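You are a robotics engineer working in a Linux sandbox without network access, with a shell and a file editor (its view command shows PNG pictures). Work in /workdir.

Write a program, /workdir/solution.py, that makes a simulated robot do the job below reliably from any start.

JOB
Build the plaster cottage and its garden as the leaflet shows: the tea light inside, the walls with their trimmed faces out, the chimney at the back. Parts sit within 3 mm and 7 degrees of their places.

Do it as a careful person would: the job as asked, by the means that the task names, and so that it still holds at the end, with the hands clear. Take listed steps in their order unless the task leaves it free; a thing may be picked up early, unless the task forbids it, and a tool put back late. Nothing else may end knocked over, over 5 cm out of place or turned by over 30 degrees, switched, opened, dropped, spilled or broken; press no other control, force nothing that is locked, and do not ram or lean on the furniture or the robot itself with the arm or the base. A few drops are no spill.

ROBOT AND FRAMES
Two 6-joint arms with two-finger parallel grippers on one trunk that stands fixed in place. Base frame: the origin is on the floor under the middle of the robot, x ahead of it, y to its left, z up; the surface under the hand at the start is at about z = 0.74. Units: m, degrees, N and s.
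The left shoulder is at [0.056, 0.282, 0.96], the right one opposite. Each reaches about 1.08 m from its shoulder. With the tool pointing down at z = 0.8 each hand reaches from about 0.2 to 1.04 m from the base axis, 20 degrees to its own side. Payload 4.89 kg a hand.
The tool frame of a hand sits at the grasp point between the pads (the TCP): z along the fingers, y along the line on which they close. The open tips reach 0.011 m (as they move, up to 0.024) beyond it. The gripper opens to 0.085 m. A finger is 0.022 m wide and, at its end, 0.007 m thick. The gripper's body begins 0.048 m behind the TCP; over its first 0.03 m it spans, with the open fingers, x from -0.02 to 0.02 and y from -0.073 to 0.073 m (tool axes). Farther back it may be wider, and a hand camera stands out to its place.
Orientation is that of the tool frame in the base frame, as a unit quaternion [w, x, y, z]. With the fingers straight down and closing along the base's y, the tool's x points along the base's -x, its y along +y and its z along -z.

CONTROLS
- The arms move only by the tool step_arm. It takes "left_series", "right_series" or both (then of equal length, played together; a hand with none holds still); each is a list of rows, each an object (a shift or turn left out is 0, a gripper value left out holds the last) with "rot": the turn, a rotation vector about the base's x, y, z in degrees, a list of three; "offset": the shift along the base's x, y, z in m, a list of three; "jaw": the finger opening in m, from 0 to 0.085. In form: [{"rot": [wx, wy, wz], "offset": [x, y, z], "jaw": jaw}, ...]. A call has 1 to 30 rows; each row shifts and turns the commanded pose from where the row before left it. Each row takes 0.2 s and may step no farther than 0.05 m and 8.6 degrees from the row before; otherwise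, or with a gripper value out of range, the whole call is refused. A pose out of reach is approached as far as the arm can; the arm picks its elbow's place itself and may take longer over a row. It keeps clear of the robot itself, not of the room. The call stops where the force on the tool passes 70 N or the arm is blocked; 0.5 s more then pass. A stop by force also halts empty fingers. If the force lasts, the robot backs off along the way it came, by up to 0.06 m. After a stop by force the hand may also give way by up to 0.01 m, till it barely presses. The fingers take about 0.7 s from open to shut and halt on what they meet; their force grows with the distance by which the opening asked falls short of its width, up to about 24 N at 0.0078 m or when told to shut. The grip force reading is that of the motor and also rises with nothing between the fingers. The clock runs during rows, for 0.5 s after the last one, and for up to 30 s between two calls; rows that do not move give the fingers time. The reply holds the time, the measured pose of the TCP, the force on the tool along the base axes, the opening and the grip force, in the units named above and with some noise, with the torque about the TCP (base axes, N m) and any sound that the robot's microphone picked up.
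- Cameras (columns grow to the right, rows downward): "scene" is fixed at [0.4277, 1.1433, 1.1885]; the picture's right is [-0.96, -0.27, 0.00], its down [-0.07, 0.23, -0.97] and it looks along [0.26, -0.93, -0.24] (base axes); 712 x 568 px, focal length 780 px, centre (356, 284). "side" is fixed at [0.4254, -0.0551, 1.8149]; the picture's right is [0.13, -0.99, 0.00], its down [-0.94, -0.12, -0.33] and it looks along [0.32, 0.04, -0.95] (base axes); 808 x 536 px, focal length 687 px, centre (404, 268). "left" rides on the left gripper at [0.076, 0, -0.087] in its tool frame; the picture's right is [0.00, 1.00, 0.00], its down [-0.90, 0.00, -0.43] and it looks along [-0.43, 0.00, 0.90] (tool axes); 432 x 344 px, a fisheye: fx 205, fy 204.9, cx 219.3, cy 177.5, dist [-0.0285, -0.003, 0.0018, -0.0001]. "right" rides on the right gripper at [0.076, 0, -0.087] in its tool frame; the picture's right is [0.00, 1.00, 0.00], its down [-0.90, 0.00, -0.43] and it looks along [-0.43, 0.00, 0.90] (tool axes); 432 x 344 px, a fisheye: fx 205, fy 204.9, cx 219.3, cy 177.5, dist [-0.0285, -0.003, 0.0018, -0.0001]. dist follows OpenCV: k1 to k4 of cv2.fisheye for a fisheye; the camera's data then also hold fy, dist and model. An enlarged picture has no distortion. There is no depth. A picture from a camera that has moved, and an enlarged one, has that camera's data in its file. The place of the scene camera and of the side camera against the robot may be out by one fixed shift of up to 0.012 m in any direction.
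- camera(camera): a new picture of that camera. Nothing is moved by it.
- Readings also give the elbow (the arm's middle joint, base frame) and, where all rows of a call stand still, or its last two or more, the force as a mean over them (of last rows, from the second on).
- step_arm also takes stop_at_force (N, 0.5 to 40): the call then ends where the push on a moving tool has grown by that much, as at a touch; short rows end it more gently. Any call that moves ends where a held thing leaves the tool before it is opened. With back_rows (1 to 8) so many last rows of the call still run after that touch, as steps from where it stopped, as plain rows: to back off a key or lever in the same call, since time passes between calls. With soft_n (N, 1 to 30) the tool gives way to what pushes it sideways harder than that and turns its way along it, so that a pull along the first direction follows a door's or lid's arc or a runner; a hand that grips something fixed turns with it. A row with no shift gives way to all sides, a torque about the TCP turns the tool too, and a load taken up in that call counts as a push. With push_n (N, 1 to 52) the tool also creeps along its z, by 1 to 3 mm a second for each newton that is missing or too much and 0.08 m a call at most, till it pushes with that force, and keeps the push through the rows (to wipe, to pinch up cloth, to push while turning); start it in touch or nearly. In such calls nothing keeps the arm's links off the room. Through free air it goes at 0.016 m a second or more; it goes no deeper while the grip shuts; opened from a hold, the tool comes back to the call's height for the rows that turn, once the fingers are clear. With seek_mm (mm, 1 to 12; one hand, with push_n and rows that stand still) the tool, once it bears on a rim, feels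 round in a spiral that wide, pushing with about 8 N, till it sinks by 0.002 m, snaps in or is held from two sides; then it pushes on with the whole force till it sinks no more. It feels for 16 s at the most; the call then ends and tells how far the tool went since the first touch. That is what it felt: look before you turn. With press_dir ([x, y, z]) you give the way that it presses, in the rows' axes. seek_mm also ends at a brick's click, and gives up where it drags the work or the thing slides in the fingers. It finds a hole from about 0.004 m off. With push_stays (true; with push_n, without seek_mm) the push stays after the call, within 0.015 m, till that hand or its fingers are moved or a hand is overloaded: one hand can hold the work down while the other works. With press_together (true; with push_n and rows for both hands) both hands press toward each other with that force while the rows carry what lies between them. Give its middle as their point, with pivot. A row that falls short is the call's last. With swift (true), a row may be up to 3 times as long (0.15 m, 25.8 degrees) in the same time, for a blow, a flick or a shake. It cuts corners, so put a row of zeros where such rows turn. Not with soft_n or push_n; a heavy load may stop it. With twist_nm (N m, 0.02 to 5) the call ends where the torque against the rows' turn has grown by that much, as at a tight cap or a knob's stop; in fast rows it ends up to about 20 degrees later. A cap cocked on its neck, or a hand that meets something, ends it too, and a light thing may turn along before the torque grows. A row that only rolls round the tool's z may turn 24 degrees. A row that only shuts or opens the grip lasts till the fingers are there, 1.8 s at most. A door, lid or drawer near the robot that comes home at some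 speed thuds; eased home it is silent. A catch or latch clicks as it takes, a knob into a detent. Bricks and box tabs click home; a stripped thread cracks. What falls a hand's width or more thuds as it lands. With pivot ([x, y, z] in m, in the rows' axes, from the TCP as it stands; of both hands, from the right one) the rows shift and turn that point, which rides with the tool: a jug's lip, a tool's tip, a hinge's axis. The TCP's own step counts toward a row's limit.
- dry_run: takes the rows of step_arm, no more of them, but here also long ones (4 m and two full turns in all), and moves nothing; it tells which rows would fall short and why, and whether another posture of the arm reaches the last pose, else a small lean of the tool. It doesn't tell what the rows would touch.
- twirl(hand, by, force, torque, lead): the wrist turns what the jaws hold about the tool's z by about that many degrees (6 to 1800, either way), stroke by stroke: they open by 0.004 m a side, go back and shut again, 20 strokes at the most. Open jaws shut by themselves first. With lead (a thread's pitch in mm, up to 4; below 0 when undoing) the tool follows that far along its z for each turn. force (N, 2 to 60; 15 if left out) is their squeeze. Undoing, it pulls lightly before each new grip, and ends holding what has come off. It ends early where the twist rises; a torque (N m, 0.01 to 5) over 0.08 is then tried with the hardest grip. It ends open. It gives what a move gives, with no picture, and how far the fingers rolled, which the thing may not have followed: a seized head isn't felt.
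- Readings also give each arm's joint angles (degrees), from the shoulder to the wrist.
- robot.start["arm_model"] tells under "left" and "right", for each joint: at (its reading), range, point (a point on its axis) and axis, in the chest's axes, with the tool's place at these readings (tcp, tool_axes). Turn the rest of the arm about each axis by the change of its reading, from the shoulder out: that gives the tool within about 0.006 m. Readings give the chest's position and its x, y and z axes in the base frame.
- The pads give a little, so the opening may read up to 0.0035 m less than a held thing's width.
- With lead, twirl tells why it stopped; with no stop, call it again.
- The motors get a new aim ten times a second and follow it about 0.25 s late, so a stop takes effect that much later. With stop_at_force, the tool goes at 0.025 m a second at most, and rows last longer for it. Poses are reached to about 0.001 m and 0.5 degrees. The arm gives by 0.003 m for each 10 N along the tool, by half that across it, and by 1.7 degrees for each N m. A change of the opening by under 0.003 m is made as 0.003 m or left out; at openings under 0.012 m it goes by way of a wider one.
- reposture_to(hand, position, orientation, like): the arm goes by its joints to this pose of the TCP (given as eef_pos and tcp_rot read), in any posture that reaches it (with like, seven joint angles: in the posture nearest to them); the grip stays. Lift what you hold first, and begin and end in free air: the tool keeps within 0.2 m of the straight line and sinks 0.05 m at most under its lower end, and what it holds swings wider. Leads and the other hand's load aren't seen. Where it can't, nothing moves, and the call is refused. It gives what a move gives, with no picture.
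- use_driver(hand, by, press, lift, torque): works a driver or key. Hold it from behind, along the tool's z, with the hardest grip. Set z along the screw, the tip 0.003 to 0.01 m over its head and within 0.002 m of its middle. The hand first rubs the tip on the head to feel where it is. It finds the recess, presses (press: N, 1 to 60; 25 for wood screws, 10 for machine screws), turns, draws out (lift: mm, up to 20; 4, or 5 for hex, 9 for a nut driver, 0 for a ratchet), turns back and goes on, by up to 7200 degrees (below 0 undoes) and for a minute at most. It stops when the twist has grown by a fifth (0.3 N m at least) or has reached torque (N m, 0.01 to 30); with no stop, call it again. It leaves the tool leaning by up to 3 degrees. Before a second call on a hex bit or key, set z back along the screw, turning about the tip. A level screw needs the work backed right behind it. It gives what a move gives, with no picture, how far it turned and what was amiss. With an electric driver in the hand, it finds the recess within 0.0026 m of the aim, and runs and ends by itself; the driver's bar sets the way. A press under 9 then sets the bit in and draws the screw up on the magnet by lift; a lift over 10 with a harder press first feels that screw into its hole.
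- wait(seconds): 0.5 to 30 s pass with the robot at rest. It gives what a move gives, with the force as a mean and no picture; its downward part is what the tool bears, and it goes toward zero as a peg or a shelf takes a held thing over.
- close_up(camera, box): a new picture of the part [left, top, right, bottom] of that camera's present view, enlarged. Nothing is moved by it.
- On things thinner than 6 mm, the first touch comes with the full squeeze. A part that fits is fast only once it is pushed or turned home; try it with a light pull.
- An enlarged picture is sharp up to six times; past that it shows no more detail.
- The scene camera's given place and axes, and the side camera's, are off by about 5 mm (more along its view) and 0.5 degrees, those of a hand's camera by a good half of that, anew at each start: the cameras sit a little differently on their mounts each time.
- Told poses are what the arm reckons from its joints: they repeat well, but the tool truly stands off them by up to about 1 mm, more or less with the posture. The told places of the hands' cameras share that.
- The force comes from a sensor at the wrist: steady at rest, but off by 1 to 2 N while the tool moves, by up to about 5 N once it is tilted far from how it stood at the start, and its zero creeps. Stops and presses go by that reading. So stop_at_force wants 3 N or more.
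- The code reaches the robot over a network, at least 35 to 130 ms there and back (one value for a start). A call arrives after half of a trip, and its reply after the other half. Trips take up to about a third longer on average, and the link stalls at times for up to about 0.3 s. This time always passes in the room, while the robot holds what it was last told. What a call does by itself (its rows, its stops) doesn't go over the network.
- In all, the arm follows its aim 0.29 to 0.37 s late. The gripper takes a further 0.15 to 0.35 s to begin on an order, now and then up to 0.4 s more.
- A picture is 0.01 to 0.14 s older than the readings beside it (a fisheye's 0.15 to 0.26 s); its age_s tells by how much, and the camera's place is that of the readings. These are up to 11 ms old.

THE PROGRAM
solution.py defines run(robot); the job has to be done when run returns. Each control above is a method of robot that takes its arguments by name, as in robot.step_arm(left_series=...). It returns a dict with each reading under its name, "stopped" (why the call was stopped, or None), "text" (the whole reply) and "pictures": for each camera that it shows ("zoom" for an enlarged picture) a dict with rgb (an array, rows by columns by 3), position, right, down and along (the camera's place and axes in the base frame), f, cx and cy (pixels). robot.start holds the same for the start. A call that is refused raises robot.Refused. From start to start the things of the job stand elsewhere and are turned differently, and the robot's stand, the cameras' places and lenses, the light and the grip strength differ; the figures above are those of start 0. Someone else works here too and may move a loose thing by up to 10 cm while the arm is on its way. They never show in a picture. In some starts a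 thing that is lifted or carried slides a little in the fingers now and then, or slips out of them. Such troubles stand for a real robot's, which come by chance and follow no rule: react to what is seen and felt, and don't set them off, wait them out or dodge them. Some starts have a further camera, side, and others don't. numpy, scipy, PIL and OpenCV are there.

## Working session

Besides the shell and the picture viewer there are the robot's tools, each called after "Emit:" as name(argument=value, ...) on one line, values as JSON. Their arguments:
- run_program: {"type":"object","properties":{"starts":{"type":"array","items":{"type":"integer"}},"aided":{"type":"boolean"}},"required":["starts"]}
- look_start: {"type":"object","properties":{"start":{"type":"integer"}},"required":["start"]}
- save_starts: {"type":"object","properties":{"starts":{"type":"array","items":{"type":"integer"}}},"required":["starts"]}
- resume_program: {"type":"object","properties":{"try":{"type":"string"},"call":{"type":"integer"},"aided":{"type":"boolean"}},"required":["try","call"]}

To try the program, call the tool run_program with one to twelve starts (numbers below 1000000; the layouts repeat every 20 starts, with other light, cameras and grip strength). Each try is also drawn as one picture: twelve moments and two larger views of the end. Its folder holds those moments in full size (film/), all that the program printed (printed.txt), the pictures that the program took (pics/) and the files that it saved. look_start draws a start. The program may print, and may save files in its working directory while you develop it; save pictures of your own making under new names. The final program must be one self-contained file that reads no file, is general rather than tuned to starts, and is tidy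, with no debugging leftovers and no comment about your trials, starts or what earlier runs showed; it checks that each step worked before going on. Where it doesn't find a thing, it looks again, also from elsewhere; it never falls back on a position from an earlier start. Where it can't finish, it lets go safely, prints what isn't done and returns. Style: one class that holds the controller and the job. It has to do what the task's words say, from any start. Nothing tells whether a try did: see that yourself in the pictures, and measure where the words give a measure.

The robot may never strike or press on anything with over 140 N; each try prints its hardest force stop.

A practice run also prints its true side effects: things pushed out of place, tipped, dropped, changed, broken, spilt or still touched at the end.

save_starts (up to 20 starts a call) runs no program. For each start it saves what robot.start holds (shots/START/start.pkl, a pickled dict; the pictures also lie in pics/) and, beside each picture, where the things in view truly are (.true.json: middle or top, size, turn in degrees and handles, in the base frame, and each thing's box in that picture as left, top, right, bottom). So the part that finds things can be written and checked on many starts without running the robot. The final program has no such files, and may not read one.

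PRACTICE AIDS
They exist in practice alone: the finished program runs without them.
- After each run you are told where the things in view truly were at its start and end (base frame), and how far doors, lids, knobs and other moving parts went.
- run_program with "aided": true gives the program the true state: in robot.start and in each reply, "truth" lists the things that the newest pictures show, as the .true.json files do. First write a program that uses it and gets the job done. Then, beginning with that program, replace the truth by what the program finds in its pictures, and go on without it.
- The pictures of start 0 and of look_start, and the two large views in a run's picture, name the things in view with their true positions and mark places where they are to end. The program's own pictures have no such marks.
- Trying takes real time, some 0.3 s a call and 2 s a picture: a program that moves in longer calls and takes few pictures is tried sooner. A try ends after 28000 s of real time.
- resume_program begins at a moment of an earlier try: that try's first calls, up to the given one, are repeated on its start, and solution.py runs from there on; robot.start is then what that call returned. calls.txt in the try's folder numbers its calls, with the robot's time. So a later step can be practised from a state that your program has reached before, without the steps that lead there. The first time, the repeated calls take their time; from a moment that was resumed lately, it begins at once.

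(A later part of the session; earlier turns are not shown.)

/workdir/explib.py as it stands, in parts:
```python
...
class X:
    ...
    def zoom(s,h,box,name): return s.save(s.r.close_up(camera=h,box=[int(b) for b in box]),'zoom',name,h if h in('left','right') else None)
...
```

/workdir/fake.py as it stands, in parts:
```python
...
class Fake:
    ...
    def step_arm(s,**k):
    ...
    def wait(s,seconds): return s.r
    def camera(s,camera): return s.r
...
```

Emit:
run_program(starts=[140,141,142,143,144,145,146,147,148,149,150,151], aided=false)

```text
start 140: the program ran to its end; ended at 624 s after 379 calls; force stops 0; side effects: none; picture: runs/041_start140/film.png
truly, at the start (base frame, m): garden base middle [0.825, -0.091, 0.748], turned -87.0 degrees; door gable middle [0.822, 0.287, 0.797], turned -61.0 degrees; heart gable middle [0.875, 0.188, 0.797], turned -61.0 degrees; window wall middle [0.765, 0.256, 0.776], turned -61.0 degrees; picket fence middle [0.708, 0.224, 0.768], turned -61.0 degrees; window wall middle [0.818, 0.157, 0.776], turned -61.0 degrees; picket fence middle [0.761, 0.126, 0.768], turned -61.0 degrees; cottage roof middle [0.745, -0.31, 0.78], turned -84.0 degrees; chimney middle [0.971, -0.479, 0.754], turned 64.0 degrees; battery tea light middle [0.667, 0.021, 0.758], turned -141.0 degrees; garden tree middle [0.65, -0.17, 0.772], turned 34.0 degrees; garden tree middle [0.671, -0.455, 0.772], turned -132.0 degrees; toadstool middle [0.626, -0.246, 0.758], turned -36.0 degrees; pond frog middle [0.652, -0.059, 0.746], turned 97.0 degrees; panel rack middle [0.792, 0.206, 0.748], turned -61.0 degrees; gift bow cast middle [0.727, 0.471, 0.746], turned -75.0 degrees
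truly, at the end (base frame, m): garden base middle [0.825, -0.091, 0.748], turned -87.0 degrees; door gable middle [0.812, -0.092, 0.797], turned -88.0 degrees; heart gable middle [0.893, -0.088, 0.797], turned 93.0 degrees; window wall middle [0.851, -0.055, 0.776], turned -177.0 degrees; picket fence middle [0.757, -0.146, 0.768], turned -87.0 degrees; window wall middle [0.854, -0.125, 0.776], turned 3.0 degrees; picket fence middle [0.753, -0.042, 0.768], turned -88.0 degrees; cottage roof middle [0.853, -0.09, 0.834], turned -87.0 degrees; chimney middle [0.887, -0.089, 0.878], turned 93.0 degrees; battery tea light middle [0.853, -0.09, 0.765], turned -153.0 degrees; garden tree middle [0.88, -0.176, 0.78], turned 97.0 degrees; garden tree middle [0.873, -0.004, 0.78], turned -55.0 degrees; toadstool middle [0.799, -0.012, 0.766], turned -123.0 degrees; pond frog middle [0.809, -0.171, 0.758], turned -89.0 degrees
The cottage and its garden are built.

start 141: the program ran to its end; ended at 716 s after 430 calls; force stops 0; side effects: none; picture: runs/041_start141/film.png
truly, at the start (base frame, m): garden base middle [0.868, -0.186, 0.748], turned 96.0 degrees; door gable middle [0.892, 0.119, 0.797], turned -95.0 degrees; heart gable middle [0.882, 0.007, 0.797], turned -95.0 degrees; window wall middle [0.827, 0.124, 0.776], turned -95.0 degrees; picket fence middle [0.762, 0.13, 0.768], turned -95.0 degrees; window wall middle [0.817, 0.013, 0.776], turned -95.0 degrees; picket fence middle [0.752, 0.019, 0.768], turned -95.0 degrees; cottage roof middle [0.876, -0.421, 0.78], turned 4.0 degrees; chimney middle [0.946, -0.525, 0.754], turned -87.0 degrees; battery tea light middle [0.712, -0.134, 0.758], turned -131.0 degrees; garden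 tree middle [0.734, -0.359, 0.772], turned -173.0 degrees; garden tree middle [0.763, -0.523, 0.772], turned 166.0 degrees; toadstool middle [0.682, -0.063, 0.758], turned -173.0 degrees; pond frog middle [0.725, -0.292, 0.746], turned 75.0 degrees; gift bow cast middle [0.727, 0.371, 0.746], turned -75.0 degrees; panel rack middle [0.822, 0.069, 0.748], turned -95.0 degrees
truly, at the end (base frame, m): garden base middle [0.868, -0.186, 0.748], turned 96.0 degrees; door gable middle [0.881, -0.185, 0.797], turned 96.0 degrees; heart gable middle [0.8, -0.194, 0.797], turned -84.0 degrees; window wall middle [0.836, -0.154, 0.776], turned -174.0 degrees; picket fence middle [0.933, -0.128, 0.768], turned 96.0 degrees; window wall middle [0.843, -0.224, 0.776], turned 6.0 degrees; picket fence middle [0.944, -0.231, 0.768], turned 96.0 degrees; cottage roof middle [0.84, -0.189, 0.834], turned 96.0 degrees; chimney middle [0.806, -0.193, 0.878], turned -84.0 degrees; battery tea light middle [0.84, -0.189, 0.765], turned -140.0 degrees; garden tree middle [0.826, -0.277, 0.78], turned -92.0 degrees; garden tree middle [0.808, -0.105, 0.78], turned 111.0 degrees; toadstool middle [0.898, -0.264, 0.766], turned -92.0 degrees; pond frog middle [0.879, -0.106, 0.758], turned 93.0 degrees
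The cottage and its garden are built.

start 142: the program ran to its end; ended at 636 s after 367 calls; force stops 0; side effects: none; picture: runs/041_start142/film.png
truly, at the start (base frame, m): garden base middle [0.756, -0.179, 0.748], turned -76.0 degrees; door gable middle [0.722, 0.157, 0.797], turned -80.0 degrees; heart gable middle [0.741, 0.047, 0.797], turned -80.0 degrees; window wall middle [0.658, 0.146, 0.776], turned -80.0 degrees; picket fence middle [0.594, 0.135, 0.768], turned -80.0 degrees; window wall middle [0.677, 0.036, 0.776], turned -80.0 degrees; picket fence middle [0.613, 0.024, 0.768], turned -80.0 degrees; cottage roof middle [0.687, -0.58, 0.78], turned 108.0 degrees; chimney middle [0.82, -0.482, 0.754], turned 11.0 degrees; battery tea light middle [0.595, -0.108, 0.758], turned -57.0 degrees; garden tree middle [0.886, -0.52, 0.772], turned 89.0 degrees; garden tree middle [0.939, -0.513, 0.772], turned 78.0 degrees; toadstool middle [0.894, -0.449, 0.758], turned -104.0 degrees; pond frog middle [0.598, -0.22, 0.746], turned -32.0 degrees; panel rack middle [0.668, 0.091, 0.748], turned -80.0 degrees; gift bow cast middle [0.677, 0.371, 0.746], turned -75.0 degrees
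truly, at the end (base frame, m): garden base middle [0.757, -0.18, 0.748], turned -76.0 degrees; door gable middle [0.744, -0.183, 0.797], turned -76.0 degrees; heart gable middle [0.822, -0.163, 0.797], turned 104.0 degrees; window wall middle [0.775, -0.139, 0.776], turned -166.0 degrees; picket fence middle [0.676, -0.147, 0.768], turned -76.0 degrees; window wall middle [0.792, -0.207, 0.776], turned 14.0 degrees; picket fence middle [0.701, -0.247, 0.768], turned -76.0 degrees; cottage roof middle [0.784, -0.173, 0.834], turned -76.0 degrees; chimney middle [0.816, -0.164, 0.878], turned 14.0 degrees; battery tea light middle [0.783, -0.173, 0.765], turned -58.0 degrees; garden tree middle [0.786, -0.084, 0.78], turned 40.0 degrees; garden tree middle [0.829, -0.251, 0.78], turned -176.0 degrees; toadstool middle [0.716, -0.107, 0.766], turned -178.0 degrees; pond frog middle [0.758, -0.26, 0.758], turned -78.0 degrees; mini sanding block middle [0.61, 0.59, 0.748], turned -78.0 degrees
The cottage and its garden are built.

start 143: the program ran to its end; ended at 653 s after 369 calls; force stops 0; side effects: none; picture: runs/041_start143/film.png
truly, at the start (base frame, m): garden base middle [0.764, -0.179, 0.748], turned 88.0 degrees; door gable middle [0.74, 0.182, 0.797], turned -108.0 degrees; heart gable middle [0.706, 0.075, 0.797], turned -108.0 degrees; window wall middle [0.678, 0.202, 0.776], turned -108.0 degrees; picket fence middle [0.616, 0.222, 0.768], turned -108.0 degrees; window wall middle [0.644, 0.095, 0.776], turned -108.0 degrees; picket fence middle [0.582, 0.115, 0.768], turned -108.0 degrees; cottage roof middle [0.778, -0.434, 0.78], turned -62.0 degrees; chimney middle [0.947, -0.576, 0.754], turned 87.0 degrees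; battery tea light middle [0.584, -0.174, 0.758], turned 173.0 degrees; garden tree middle [0.584, -0.436, 0.772], turned -5.0 degrees; garden tree middle [0.657, -0.544, 0.772], turned 121.0 degrees; toadstool middle [0.54, -0.38, 0.758], turned -143.0 degrees; pond frog middle [0.626, -0.043, 0.746], turned 62.0 degrees; panel rack middle [0.661, 0.149, 0.748], turned -108.0 degrees
truly, at the end (base frame, m): garden base middle [0.763, -0.179, 0.748], turned 88.0 degrees; door gable middle [0.775, -0.179, 0.797], turned 88.0 degrees; heart gable middle [0.694, -0.177, 0.798], turned -91.0 degrees; window wall middle [0.736, -0.143, 0.776], turned 178.0 degrees; picket fence middle [0.834, -0.13, 0.768], turned 88.0 degrees; window wall middle [0.733, -0.213, 0.776], turned -2.0 degrees; picket fence middle [0.831, -0.233, 0.768], turned 88.0 degrees; cottage roof middle [0.733, -0.178, 0.835], turned 88.0 degrees; chimney middle [0.698, -0.178, 0.879], turned 88.0 degrees; battery tea light middle [0.735, -0.178, 0.765], turned 171.0 degrees; garden tree middle [0.708, -0.263, 0.78], turned 83.0 degrees; garden tree middle [0.713, -0.092, 0.78], turned 76.0 degrees; toadstool middle [0.782, -0.259, 0.766], turned -40.0 degrees; pond frog middle [0.784, -0.102, 0.758], turned 86.0 degrees; mini sanding block middle [0.56, 0.64, 0.748], turned -78.0 degrees; gift butterfly cast middle [0.627, 0.51, 0.746], turned -110.0 degrees
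right tree: the arm was stopped in row 6 (right hand): the held thing left the tool; the commanded pose is now the measured one
The cottage and its garden are built.

start 144: the program ran to its end; ended at 722 s after 400 calls; force stops 0; side effects: none; picture: runs/041_start144/film.png
truly, at the start (base frame, m): garden base middle [0.836, -0.141, 0.748], turned -93.0 degrees; door gable middle [0.879, 0.207, 0.797], turned -105.0 degrees; heart gable middle [0.849, 0.099, 0.797], turned -105.0 degrees; window wall middle [0.816, 0.224, 0.776], turned -105.0 degrees; picket fence middle [0.753, 0.242, 0.768], turned -105.0 degrees; window wall middle [0.786, 0.116, 0.776], turned -105.0 degrees; picket fence middle [0.724, 0.134, 0.768], turned -105.0 degrees; cottage roof middle [0.749, -0.543, 0.78], turned 109.0 degrees; chimney middle [0.869, -0.319, 0.754], turned -176.0 degrees; battery tea light middle [0.651, 0.068, 0.758], turned -4.0 degrees; garden tree middle [0.68, -0.043, 0.772], turned -15.0 degrees; garden tree middle [0.811, -0.336, 0.772], turned 23.0 degrees; toadstool middle [0.68, -0.301, 0.758], turned -163.0 degrees; pond frog middle [0.856, -0.403, 0.746], turned 93.0 degrees; gift bow cast middle [0.677, 0.421, 0.746], turned -75.0 degrees; panel rack middle [0.801, 0.17, 0.748], turned -105.0 degrees
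truly, at the end (base frame, m): garden base middle [0.829, -0.148, 0.748], turned -93.0 degrees; door gable middle [0.817, -0.147, 0.797], turned -93.0 degrees; heart gable middle [0.898, -0.15, 0.797], turned 87.0 degrees; window wall middle [0.856, -0.184, 0.776], turned -3.0 degrees; picket fence middle [0.757, -0.197, 0.768], turned -93.0 degrees; window wall middle [0.859, -0.114, 0.776], turned 177.0 degrees; picket fence middle [0.761, -0.093, 0.768], turned -92.0 degrees; cottage roof middle [0.856, -0.148, 0.834], turned -93.0 degrees; chimney middle [0.89, -0.149, 0.878], turned 177.0 degrees; battery tea light middle [0.857, -0.149, 0.765], turned -22.0 degrees; garden tree middle [0.886, -0.064, 0.78], turned 29.0 degrees; garden tree middle [0.877, -0.237, 0.78], turned 98.0 degrees; toadstool middle [0.811, -0.066, 0.766], turned 106.0 degrees; pond frog middle [0.805, -0.225, 0.758], turned -95.0 degrees; mini sanding block middle [0.61, 0.64, 0.748], turned -78.0 degrees
The cottage and its garden are built.

start 145: the program ran to its end; ended at 621 s after 371 calls; force stops 0; side effects: none; picture: runs/041_start145/film.png
truly, at the start (base frame, m): garden base middle [0.875, -0.189, 0.748], turned -93.0 degrees; door gable middle [0.826, 0.136, 0.797], turned -84.0 degrees; heart gable middle [0.837, 0.025, 0.797], turned -84.0 degrees; window wall middle [0.761, 0.129, 0.776], turned -84.0 degrees; picket fence middle [0.696, 0.123, 0.768], turned -84.0 degrees; window wall middle [0.773, 0.018, 0.776], turned -84.0 degrees; picket fence middle [0.708, 0.011, 0.768], turned -84.0 degrees; cottage roof middle [0.829, -0.416, 0.78], turned 35.0 degrees; chimney middle [1.014, -0.517, 0.754], turned -43.0 degrees; battery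 tea light middle [0.735, -0.226, 0.758], turned -119.0 degrees; garden tree middle [0.863, -0.618, 0.772], turned -65.0 degrees; garden tree middle [0.613, -0.345, 0.772], turned -149.0 degrees; toadstool middle [0.676, -0.366, 0.758], turned -84.0 degrees; pond frog middle [0.646, -0.453, 0.746], turned 68.0 degrees; panel rack middle [0.767, 0.074, 0.748], turned -84.0 degrees; gift bow cast middle [0.727, 0.371, 0.746], turned -75.0 degrees
truly, at the end (base frame, m): garden base middle [0.874, -0.189, 0.748], turned -93.0 degrees; door gable middle [0.862, -0.188, 0.798], turned -93.0 degrees; heart gable middle [0.942, -0.192, 0.797], turned 87.0 degrees; window wall middle [0.9, -0.225, 0.776], turned -3.0 degrees; picket fence middle [0.806, -0.133, 0.768], turned -93.0 degrees; window wall middle [0.904, -0.155, 0.776], turned 177.0 degrees; picket fence middle [0.801, -0.236, 0.768], turned -93.0 degrees; cottage roof middle [0.9, -0.19, 0.835], turned -93.0 degrees; chimney middle [0.934, -0.191, 0.878], turned -3.0 degrees; battery tea light middle [0.902, -0.189, 0.765], turned -107.0 degrees; garden tree middle [0.921, -0.277, 0.78], turned 38.0 degrees; garden tree middle [0.93, -0.106, 0.78], turned -92.0 degrees; toadstool middle [0.857, -0.107, 0.766], turned -175.0 degrees; pond frog middle [0.85, -0.263, 0.758], turned -95.0 degrees
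The cottage and its garden are built.

start 146: the program ran to its end; ended at 702 s after 403 calls; force stops 0; side effects: none; picture: runs/041_start146/film.png
truly, at the start (base frame, m): garden base middle [0.725, -0.013, 0.748], turned -2.0 degrees; door gable middle [0.86, 0.31, 0.797], turned -96.0 degrees; heart gable middle [0.848, 0.199, 0.797], turned -96.0 degrees; window wall middle [0.795, 0.317, 0.776], turned -96.0 degrees; picket fence middle [0.73, 0.324, 0.768], turned -96.0 degrees; window wall middle [0.783, 0.206, 0.776], turned -96.0 degrees; picket fence middle [0.718, 0.213, 0.768], turned -96.0 degrees; cottage roof middle [0.717, -0.272, 0.78], turned -132.0 degrees; chimney middle [0.805, -0.154, 0.754], turned 63.0 degrees; battery tea light middle [0.564, 0.094, 0.758], turned 42.0 degrees; garden tree middle [0.536, -0.331, 0.772], turned 139.0 degrees; garden tree middle [0.592, -0.482, 0.772], turned 83.0 degrees; toadstool middle [0.608, 0.19, 0.758], turned -73.0 degrees; pond frog middle [0.574, -0.154, 0.746], turned 106.0 degrees; gift bow cast middle [0.627, 0.521, 0.746], turned -75.0 degrees; gift heart cast middle [0.711, 0.523, 0.746], turned -50.0 degrees
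truly, at the end (base frame, m): garden base middle [0.726, -0.013, 0.748], turned -2.0 degrees; door gable middle [0.725, -0.026, 0.797], turned -2.0 degrees; heart gable middle [0.728, 0.055, 0.797], turned 178.0 degrees; window wall middle [0.763, 0.013, 0.776], turned 88.0 degrees; picket fence middle [0.775, -0.085, 0.768], turned -2.0 degrees; window wall middle [0.693, 0.017, 0.776], turned -92.0 degrees; picket fence middle [0.671, -0.08, 0.768], turned -2.0 degrees; cottage roof middle [0.727, 0.015, 0.834], turned -2.0 degrees; chimney middle [0.728, 0.048, 0.878], turned 88.0 degrees; battery tea light middle [0.728, 0.015, 0.765], turned 40.0 degrees; garden tree middle [0.643, 0.043, 0.78], turned 136.0 degrees; garden tree middle [0.815, 0.035, 0.78], turned 126.0 degrees; toadstool middle [0.644, -0.032, 0.766], turned -120.0 degrees; pond frog middle [0.804, -0.034, 0.758], turned -4.0 degrees; gift bow cast middle [0.627, 0.521, 0.746], turned -75.0 degrees; gift butterfly cast middle [0.627, 0.61, 0.746], turned -110.0 degrees
The cottage and its garden are built.

start 147: the program ran to its end; ended at 606 s after 362 calls; force stops 0; side effects: none; picture: runs/041_start147/film.png
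truly, at the start (base frame, m): garden base middle [0.794, -0.128, 0.748], turned -83.0 degrees; door gable middle [0.863, 0.281, 0.797], turned -86.0 degrees; heart gable middle [0.871, 0.17, 0.797], turned -86.0 degrees; window wall middle [0.799, 0.277, 0.776], turned -86.0 degrees; picket fence middle [0.734, 0.272, 0.768], turned -86.0 degrees; window wall middle [0.806, 0.165, 0.776], turned -86.0 degrees; picket fence middle [0.742, 0.16, 0.768], turned -86.0 degrees; cottage roof middle [0.836, -0.545, 0.78], turned 93.0 degrees; chimney middle [0.857, -0.397, 0.754], turned 24.0 degrees; battery tea light middle [0.573, 0.051, 0.758], turned -57.0 degrees; garden tree middle [0.85, -0.286, 0.772], turned 87.0 degrees; garden tree middle [0.724, -0.425, 0.772], turned 149.0 degrees; toadstool middle [0.652, -0.098, 0.758], turned 113.0 degrees; pond frog middle [0.646, -0.341, 0.746], turned -159.0 degrees; panel rack middle [0.803, 0.221, 0.748], turned -86.0 degrees; gift bow cast middle [0.677, 0.471, 0.746], turned -75.0 degrees
truly, at the end (base frame, m): garden base middle [0.794, -0.128, 0.748], turned -83.0 degrees; door gable middle [0.781, -0.13, 0.797], turned -82.0 degrees; heart gable middle [0.862, -0.119, 0.797], turned 98.0 degrees; window wall middle [0.818, -0.089, 0.776], turned -173.0 degrees; picket fence middle [0.732, -0.189, 0.768], turned -82.0 degrees; window wall middle [0.826, -0.159, 0.776], turned 8.0 degrees; picket fence middle [0.718, -0.085, 0.768], turned -82.0 degrees; cottage roof middle [0.823, -0.124, 0.834], turned -82.0 degrees; chimney middle [0.856, -0.12, 0.878], turned 8.0 degrees; battery tea light middle [0.822, -0.124, 0.765], turned -79.0 degrees; garden tree middle [0.856, -0.207, 0.78], turned 169.0 degrees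; garden tree middle [0.834, -0.036, 0.78], turned 96.0 degrees; toadstool middle [0.761, -0.051, 0.766], turned 15.0 degrees; pond frog middle [0.786, -0.208, 0.758], turned -85.0 degrees
roof: the roof isn't where it was
The cottage and its garden are built.

start 148: the program ran to its end; ended at 838 s after 448 calls; force stops 0; side effects: none; picture: runs/041_start148/film.png
truly, at the start (base frame, m): garden base middle [0.799, -0.12, 0.748], turned -86.0 degrees; door gable middle [0.87, 0.186, 0.797], turned -87.0 degrees; heart gable middle [0.876, 0.074, 0.797], turned -87.0 degrees; window wall middle [0.805, 0.182, 0.776], turned -87.0 degrees; picket fence middle [0.74, 0.178, 0.768], turned -87.0 degrees; window wall middle [0.812, 0.07, 0.776], turned -87.0 degrees; picket fence middle [0.747, 0.066, 0.768], turned -87.0 degrees; cottage roof middle [0.86, -0.562, 0.78], turned 58.0 degrees; chimney middle [0.855, -0.286, 0.754], turned 106.0 degrees; battery tea light middle [0.607, -0.048, 0.758], turned -62.0 degrees; garden tree middle [0.728, -0.525, 0.772], turned 78.0 degrees; garden tree middle [0.698, -0.34, 0.772], turned 40.0 degrees; toadstool middle [0.665, -0.022, 0.758], turned -94.0 degrees; pond frog middle [0.657, -0.155, 0.746], turned 180.0 degrees; panel rack middle [0.808, 0.126, 0.748], turned -87.0 degrees; gift bow cast middle [0.677, 0.421, 0.746], turned -75.0 degrees
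truly, at the end (base frame, m): garden base middle [0.8, -0.122, 0.748], turned -86.0 degrees; door gable middle [0.787, -0.122, 0.797], turned -85.0 degrees; heart gable middle [0.868, -0.116, 0.798], turned 95.0 degrees; window wall middle [0.825, -0.084, 0.776], turned -174.0 degrees; picket fence middle [0.734, -0.179, 0.768], turned -86.0 degrees; window wall middle [0.83, -0.154, 0.776], turned 5.0 degrees; picket fence middle [0.726, -0.075, 0.768], turned -86.0 degrees; cottage roof middle [0.826, -0.119, 0.835], turned -86.0 degrees; chimney middle [0.86, -0.116, 0.879], turned 93.0 degrees; battery tea light middle [0.827, -0.119, 0.765], turned -76.0 degrees; garden tree middle [0.858, -0.204, 0.78], turned 176.0 degrees; garden tree middle [0.845, -0.031, 0.78], turned -30.0 degrees; toadstool middle [0.772, -0.043, 0.766], turned 151.0 degrees; pond frog middle [0.786, -0.2, 0.758], turned -88.0 degrees; mini sanding block middle [0.61, 0.64, 0.748], turned -78.0 degrees
tea light: the light isn't where it was
back gable: the heart gable isn't where it was
The cottage and its garden are built.

start 149: the program ran to its end; ended at 623 s after 378 calls; force stops 0; side effects: none; picture: runs/041_start149/film.png
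truly, at the start (base frame, m): garden base middle [0.731, -0.111, 0.748], turned 1.0 degrees; door gable middle [0.777, 0.247, 0.797], turned -95.0 degrees; heart gable middle [0.768, 0.136, 0.797], turned -95.0 degrees; window wall middle [0.712, 0.253, 0.776], turned -95.0 degrees; picket fence middle [0.647, 0.258, 0.768], turned -95.0 degrees; window wall middle [0.703, 0.141, 0.776], turned -95.0 degrees; picket fence middle [0.638, 0.147, 0.768], turned -95.0 degrees; cottage roof middle [0.695, -0.492, 0.78], turned -143.0 degrees; chimney middle [0.887, -0.463, 0.754], turned -172.0 degrees; battery tea light middle [0.548, -0.039, 0.758], turned 23.0 degrees; garden tree middle [0.818, -0.26, 0.772], turned 94.0 degrees; garden tree middle [0.738, -0.283, 0.772], turned -131.0 degrees; toadstool middle [0.563, -0.154, 0.758], turned 103.0 degrees; pond frog middle [0.57, -0.214, 0.746], turned -89.0 degrees; panel rack middle [0.708, 0.197, 0.748], turned -95.0 degrees; gift bow cast middle [0.627, 0.471, 0.746], turned -75.0 degrees
truly, at the end (base frame, m): garden base middle [0.731, -0.111, 0.748], turned 1.0 degrees; door gable middle [0.73, -0.123, 0.797], turned 1.0 degrees; heart gable middle [0.728, -0.043, 0.797], turned -179.0 degrees; window wall middle [0.765, -0.082, 0.776], turned 92.0 degrees; picket fence middle [0.784, -0.18, 0.768], turned 1.0 degrees; window wall middle [0.695, -0.083, 0.776], turned -89.0 degrees; picket fence middle [0.68, -0.182, 0.768], turned 2.0 degrees; cottage roof middle [0.729, -0.082, 0.834], turned 1.0 degrees; chimney middle [0.728, -0.049, 0.878], turned -179.0 degrees; battery tea light middle [0.729, -0.083, 0.765], turned 19.0 degrees; garden tree middle [0.815, -0.056, 0.78], turned 128.0 degrees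; garden tree middle [0.643, -0.061, 0.78], turned -131.0 degrees; toadstool middle [0.651, -0.135, 0.766], turned 89.0 degrees; pond frog middle [0.808, -0.127, 0.758], turned -1.0 degrees; gift bow cast middle [0.627, 0.471, 0.746], turned -75.0 degrees; gift butterfly cast middle [0.627, 0.56, 0.746], turned -110.0 degrees
right wall: the arm was stopped in row 4 (left hand): the held thing left the tool; the commanded pose is now the measured one
left tree: the arm was stopped in row 4 (right hand): the held thing left the tool; the commanded pose is now the measured one
The cottage and its garden are built.

start 150: the program ran to its end; ended at 581 s after 269 calls; force stops 0; side effects: none; picture: runs/041_start150/film.png
truly, at the start (base frame, m): garden base middle [0.834, -0.211, 0.748], turned -90.0 degrees; door gable middle [0.9, 0.146, 0.797], turned -104.0 degrees; heart gable middle [0.873, 0.038, 0.797], turned -104.0 degrees; window wall middle [0.837, 0.162, 0.776], turned -104.0 degrees; picket fence middle [0.774, 0.178, 0.768], turned -104.0 degrees; window wall middle [0.81, 0.054, 0.776], turned -104.0 degrees; picket fence middle [0.747, 0.07, 0.768], turned -104.0 degrees; cottage roof middle [0.7, -0.41, 0.78], turned -2.0 degrees; chimney middle [0.844, -0.403, 0.754], turned -58.0 degrees; battery tea light middle [0.649, -0.261, 0.758], turned 170.0 degrees; garden tree middle [0.74, -0.544, 0.772], turned -69.0 degrees; garden tree middle [0.624, -0.535, 0.772], turned -122.0 degrees; toadstool middle [0.638, 0.058, 0.758], turned 94.0 degrees; pond frog middle [0.581, -0.271, 0.746], turned 95.0 degrees; gift bow cast middle [0.677, 0.371, 0.746], turned -75.0 degrees; panel rack middle [0.824, 0.108, 0.748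], turned -104.0 degrees
truly, at the end (base frame, m): garden base middle [0.834, -0.21, 0.748], turned -91.0 degrees; door gable middle [0.809, -0.21, 0.797], turned -91.0 degrees; heart gable middle [0.912, -0.211, 0.797], turned 89.0 degrees; window wall middle [0.837, 0.162, 0.776], turned -104.0 degrees; picket fence middle [0.774, 0.178, 0.768], turned -104.0 degrees; window wall middle [0.858, -0.175, 0.784], turned 179.0 degrees; picket fence middle [0.747, 0.07, 0.768], turned -104.0 degrees; cottage roof middle [0.7, -0.41, 0.78], turned -2.0 degrees; chimney middle [0.844, -0.403, 0.754], turned -58.0 degrees; battery tea light middle [0.861, -0.21, 0.766], turned 172.0 degrees; garden tree middle [0.74, -0.544, 0.772], turned -69.0 degrees; garden tree middle [0.624, -0.535, 0.772], turned -122.0 degrees; toadstool middle [0.638, 0.058, 0.758], turned 94.0 degrees; pond frog middle [0.581, -0.271, 0.746], turned 95.0 degrees; mini sanding block middle [0.61, 0.59, 0.748], turned -78.0 degrees
left wall: the wall isn't where it was
left wall: no wall can be reached
left wall: no wall can be reached
left wall: no wall can be reached
left wall: no wall can be reached
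left wall: no wall can be reached
left wall: no wall can be reached
Not done: left wall, right wall, roof, chimney, left tree, right tree, frog, toadstool, left fence, right fence

start 151: the program ran to its end; ended at 765 s after 462 calls; force stops 0; side effects: none; picture: runs/041_start151/film.png
truly, at the start (base frame, m): garden base middle [0.82, -0.218, 0.748], turned -86.0 degrees; door gable middle [0.876, 0.063, 0.797], turned -121.0 degrees; heart gable middle [0.818, -0.033, 0.797], turned -121.0 degrees; window wall middle [0.82, 0.097, 0.776], turned -121.0 degrees; picket fence middle [0.765, 0.131, 0.768], turned -121.0 degrees; window wall middle [0.762, 0.001, 0.776], turned -121.0 degrees; picket fence middle [0.706, 0.035, 0.768], turned -121.0 degrees; cottage roof middle [0.767, -0.477, 0.78], turned -22.0 degrees; chimney middle [0.72, -0.647, 0.754], turned -120.0 degrees; battery tea light middle [0.683, -0.226, 0.758], turned 104.0 degrees; garden tree middle [0.911, -0.674, 0.772], turned -177.0 degrees; garden tree middle [0.598, -0.61, 0.772], turned -60.0 degrees; toadstool middle [0.619, 0.099, 0.758], turned 100.0 degrees; pond frog middle [0.602, -0.189, 0.746], turned -174.0 degrees; gift bow cast middle [0.677, 0.321, 0.746], turned -75.0 degrees; panel rack middle [0.791, 0.049, 0.748], turned -121.0 degrees
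truly, at the end (base frame, m): garden base middle [0.821, -0.218, 0.748], turned -86.0 degrees; door gable middle [0.808, -0.218, 0.797], turned -86.0 degrees; heart gable middle [0.889, -0.212, 0.797], turned 94.0 degrees; window wall middle [0.851, -0.25, 0.776], turned 4.0 degrees; picket fence middle [0.755, -0.275, 0.768], turned -86.0 degrees; window wall middle [0.845, -0.18, 0.776], turned -176.0 degrees; picket fence middle [0.747, -0.171, 0.768], turned -86.0 degrees; cottage roof middle [0.849, -0.215, 0.834], turned -86.0 degrees; chimney middle [0.883, -0.212, 0.878], turned -86.0 degrees; battery tea light middle [0.848, -0.215, 0.765], turned 108.0 degrees; garden tree middle [0.88, -0.3, 0.78], turned -71.0 degrees; garden tree middle [0.866, -0.127, 0.78], turned -100.0 degrees; toadstool middle [0.793, -0.139, 0.766], turned -17.0 degrees; pond frog middle [0.808, -0.296, 0.758], turned -89.0 degrees; mini sanding block middle [0.61, 0.54, 0.748], turned -78.0 degrees
back gable: the arm was stopped in row 6 (right hand): the held thing left the tool; the commanded pose is now the measured one
back gable: the heart gable isn't where it was
left wall: the wall isn't where it was
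The cottage and its garden are built.
```

View /workdir/runs/041_start150/film.png

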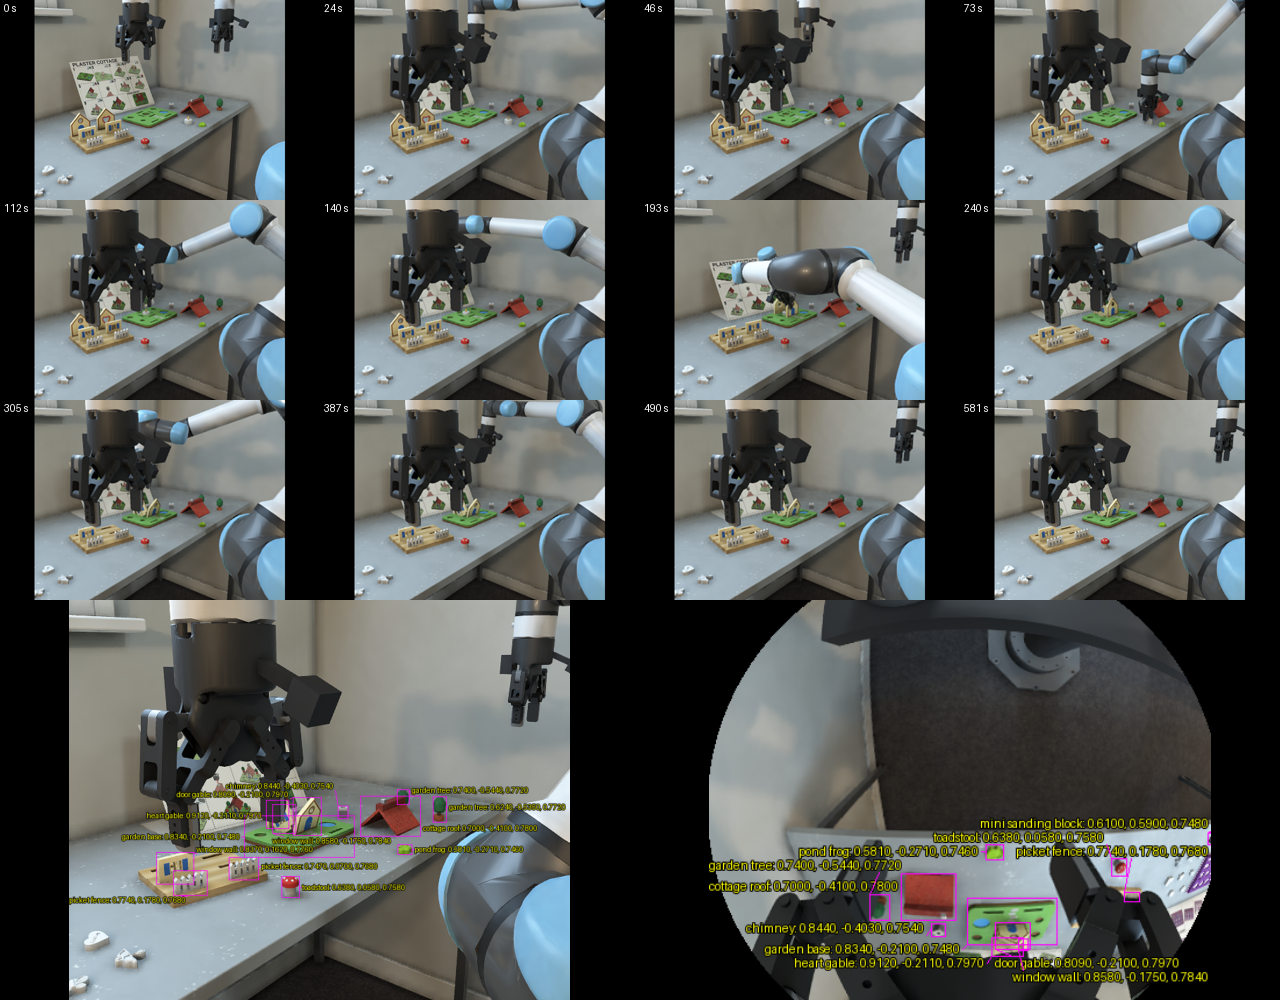

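```bash
cd /workdir && cp solution.py tmp/sol_041.py; ls runs/041_start150 runs/041_start150/pics | head -80 | tr '\n' ' '; echo; grep -n "" runs/041_start150/calls.txt | sed -n 105,175p | cut -c1-170
```

```text
runs/041_start150: calls.txt film film.png pics printed.txt solution.py  runs/041_start150/pics: 000_left.json 000_left.png 000_right.json 000_right.png 000_scene.json 000_scene.png 000_side.json 000_side.png 004_right.json 004_right.png 006_right.json 006_right.png 010_left.json 010_left.png 014_zoom.json 014_zoom.png 017_zoom.json 017_zoom.png 019_zoom.json 019_zoom.png 022_zoom.json 022_zoom.png 024_zoom.json 024_zoom.png 027_zoom.json 027_zoom.png 029_zoom.json 029_zoom.png 031_zoom.json 031_zoom.png 034_zoom.json 034_zoom.png 036_zoom.json 036_zoom.png 039_zoom.json 039_zoom.png 043_zoom.json 043_zoom.png 045_zoom.json 045_zoom.png 048_zoom.json 048_zoom.png 050_zoom.json 050_zoom.png 054_zoom.json 054_zoom.png 056_zoom.json 056_zoom.png 064_zoom.json 064_zoom.png 066_zoom.json 066_zoom.png 082_zoom.json 082_zoom.png 085_zoom.json 085_zoom.png 087_zoom.json 087_zoom.png 096_zoom.json 096_zoom.png 098_zoom.json 098_zoom.png 105_zoom.json 105_zoom.png 109_zoom.json 109_zoom.png 111_zoom.json 111_zoom.png 119_zoom.json 119_zoom.png 121_zoom.json 
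105:105 198.6 s close_up
106:106 203.3 s step_arm
107:107 206.8 s step_arm
108:108 206.9 s close_up
109:109 209.1 s step_arm
110:110 209.2 s close_up
111:111 211.9 s step_arm
112:112 213.0 s step_arm
113:113 214.1 s step_arm
114:114 215.7 s step_arm
115:115 219.2 s step_arm
116:116 219.2 s close_up
117:117 220.7 s step_arm
118:118 220.8 s close_up
119:119 222.0 s step_arm
120:120 223.1 s step_arm
121:121 224.2 s step_arm
122:122 225.3 s step_arm
123:123 226.4 s step_arm
124:124 233.1 s step_arm
125:125 239.8 s step_arm
126:126 243.5 s step_arm
127:127 243.5 s close_up
128:128 244.8 s step_arm
129:129 251.5 s step_arm
130:130 258.2 s step_arm
131:131 259.8 s step_arm
132:132 260.9 s step_arm
133:133 262.4 s step_arm
134:134 266.8 s step_arm
135:135 266.8 s close_up
136:136 268.9 s step_arm
137:137 268.9 s close_up
138:138 270.6 s wait
139:139 272.0 s step_arm
140:140 274.3 s step_arm
141:141 274.3 s close_up
142:142 277.8 s step_arm
143:143 277.8 s close_up
144:144 280.8 s step_arm
145:145 280.8 s close_up
146:146 287.4 s step_arm
147:147 287.4 s close_up
148:148 290.9 s step_arm
149:149 290.9 s close_up
150:150 293.8 s step_arm
151:151 293.9 s close_up
152:152 301.5 s step_arm
153:153 301.5 s close_up
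154:154 304.7 s step_arm
155:155 304.7 s close_up
156:156 308.6 s step_arm
157:157 308.6 s close_up
158:158 316.0 s step_arm
159:159 316.1 s close_up
160:160 319.2 s step_arm
161:161 319.2 s close_up
162:162 322.1 s step_arm
163:163 322.2 s close_up
164:164 328.2 s step_arm
165:165 328.2 s close_up
166:166 331.3 s step_arm
167:167 331.3 s close_up
168:168 334.2 s step_arm
169:169 334.3 s close_up
170:170 342.2 s step_arm
171:171 342.3 s close_up
172:172 344.9 s step_arm
173:173 344.9 s close_up
174:174 347.9 s step_arm
175:175 347.9 s close_up
```

```bash
cd /workdir && ls runs/041_start150/pics/*.png | sed 's/.*\///' | sed -n 28,46p | tr '\n' ' '; python3 - <<'E'
import cv2,numpy as np,glob
fs=[f for f in sorted(glob.glob('runs/041_start150/pics/*zoom.png')) if 109<=int(f.split('/')[-1][:3])<=141]
ims=[cv2.imread(f) for f in fs]
for i,f in zip(ims,fs): cv2.putText(i,f.split('/')[-1][:3],(5,20),0,.7,(0,255,255),2)
while len(ims)%4: ims.append(ims[0]*0)
cv2.imwrite('m.png',np.vstack([np.hstack(ims[k:k+4]) for k in range(0,len(ims),4)]))
E
```

```text
085_zoom.png 087_zoom.png 096_zoom.png 098_zoom.png 105_zoom.png 109_zoom.png 111_zoom.png 119_zoom.png 121_zoom.png 130_zoom.png 134_zoom.png 136_zoom.png 143_zoom.png 145_zoom.png 156_zoom.png 165_zoom.png 167_zoom.png 172_zoom.png 174_zoom.png 
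```

View /workdir/m.png

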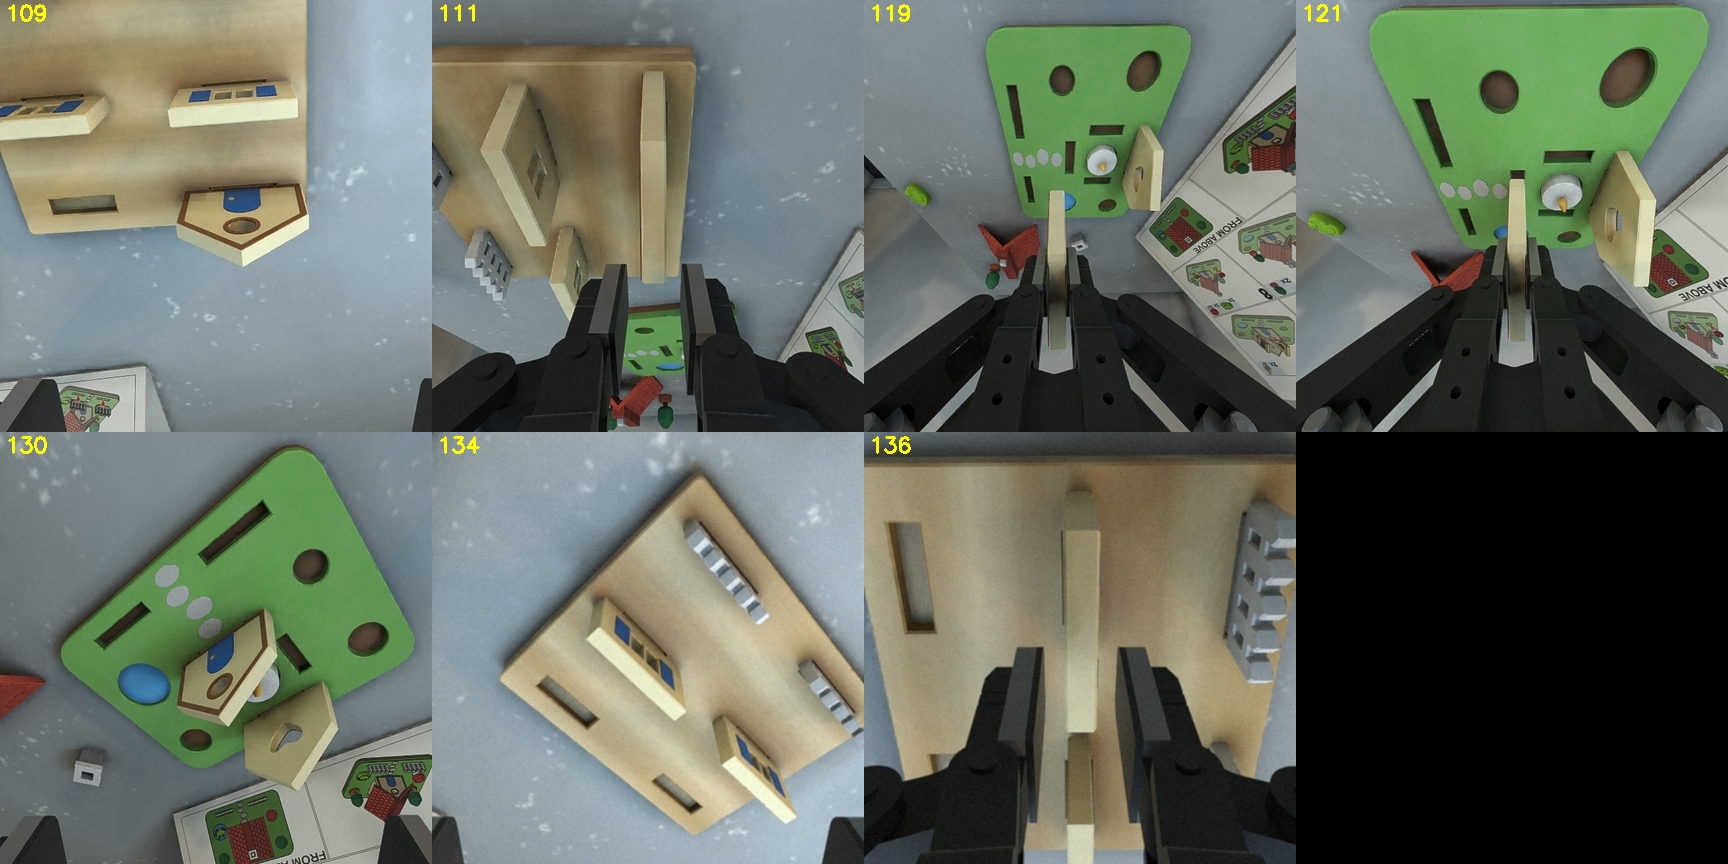

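```bash
cd /workdir && cat > pm.py <<'E'
import cv2,numpy as np,glob,sys
d,a,b=sys.argv[1],int(sys.argv[2]),int(sys.argv[3])
fs=[f for f in sorted(glob.glob(f'runs/{d}/pics/*zoom.png')) if a<=int(f.split('/')[-1][:3])<=b]
ims=[cv2.imread(f) for f in fs]
for i,f in zip(ims,fs): cv2.putText(i,f.split('/')[-1][:3],(5,20),0,.7,(0,255,255),2)
while len(ims)%4: ims.append(ims[0]*0)
cv2.imwrite('m.png',np.vstack([np.hstack(ims[k:k+4]) for k in range(0,len(ims),4)]))
E
python3 pm.py 041_start150 143 177; cat runs/041_start150/pics/145_zoom.json | head -c 900
```

```text
{"position": [0.7863, -0.1726, 0.9772], "right": [0.0243, 0.9997, -0.0029], "down": [0.9017, -0.0208, 0.4318], "along": [0.4316, -0.0132, -0.902], "f": 316.0, "cx": 210.2, "cy": 203.0, "age_s": 0.234}
```

View /workdir/m.png

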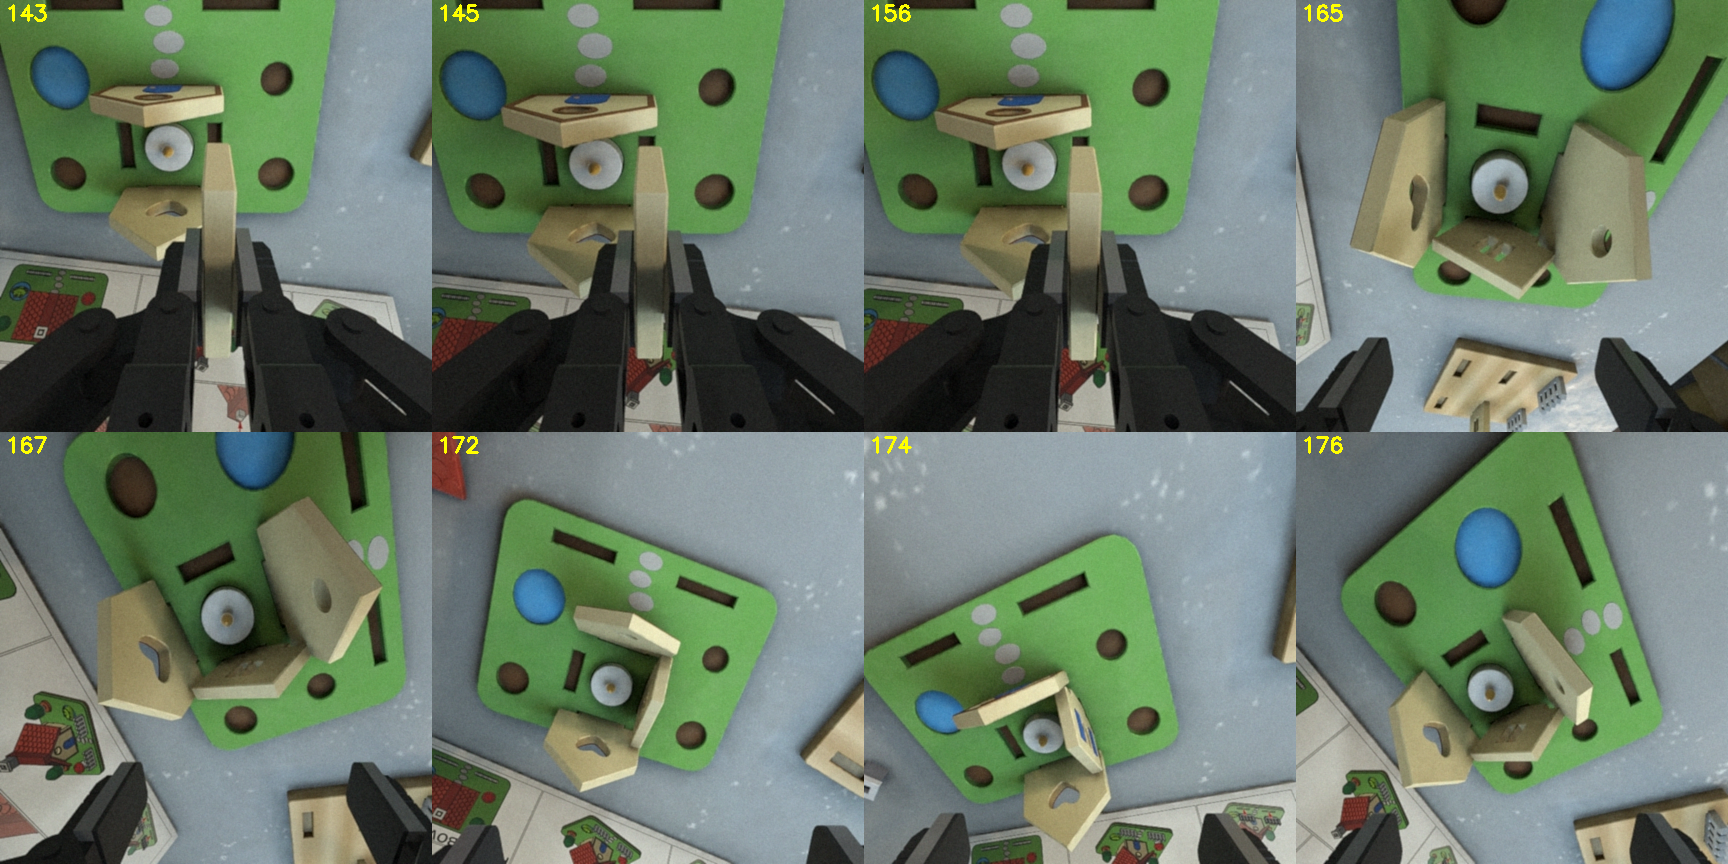

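```bash
cd /workdir && cat > tmp/x1.py <<'E'
import numpy as np
np.set_printoptions(precision=1,suppress=True,linewidth=200)
def run(robot):
    def show(r,tag):
        p=robot.camera(camera='right'); T=p['truth']; b=[t for t in T if t['name']=='garden base'][0]
        o=[f"{t['name'][:4]}{(np.array(t['centre'])-b['centre'])*1000} t{t['tilt']}" for t in T if t['name'] in('window wall','door gable','heart gable') and t['centre'][1]<-.1]
        print(tag,np.array(r['right_eef_pos'])*1000,'F',r['right_force'],'M',r['right_torque'],'g%.1f/%.0f'%(r['right_gripper_width']*1000,r['right_grip_force']),*o,'STOP' if r.get('stopped') else '')
    r=robot.wait(seconds=.5); show(r,'s')
    for n in [14,4,4,4,4,4,4,4,4,4,4,4,4,4]:
        r=robot.step_arm(right_series=[{'offset':[0,0,-.0014]}]*n,stop_at_force=4.0); show(r,n)
        if r['stopped']: break
E
cp tmp/x1.py solution.py
```

```text
(no output)
```

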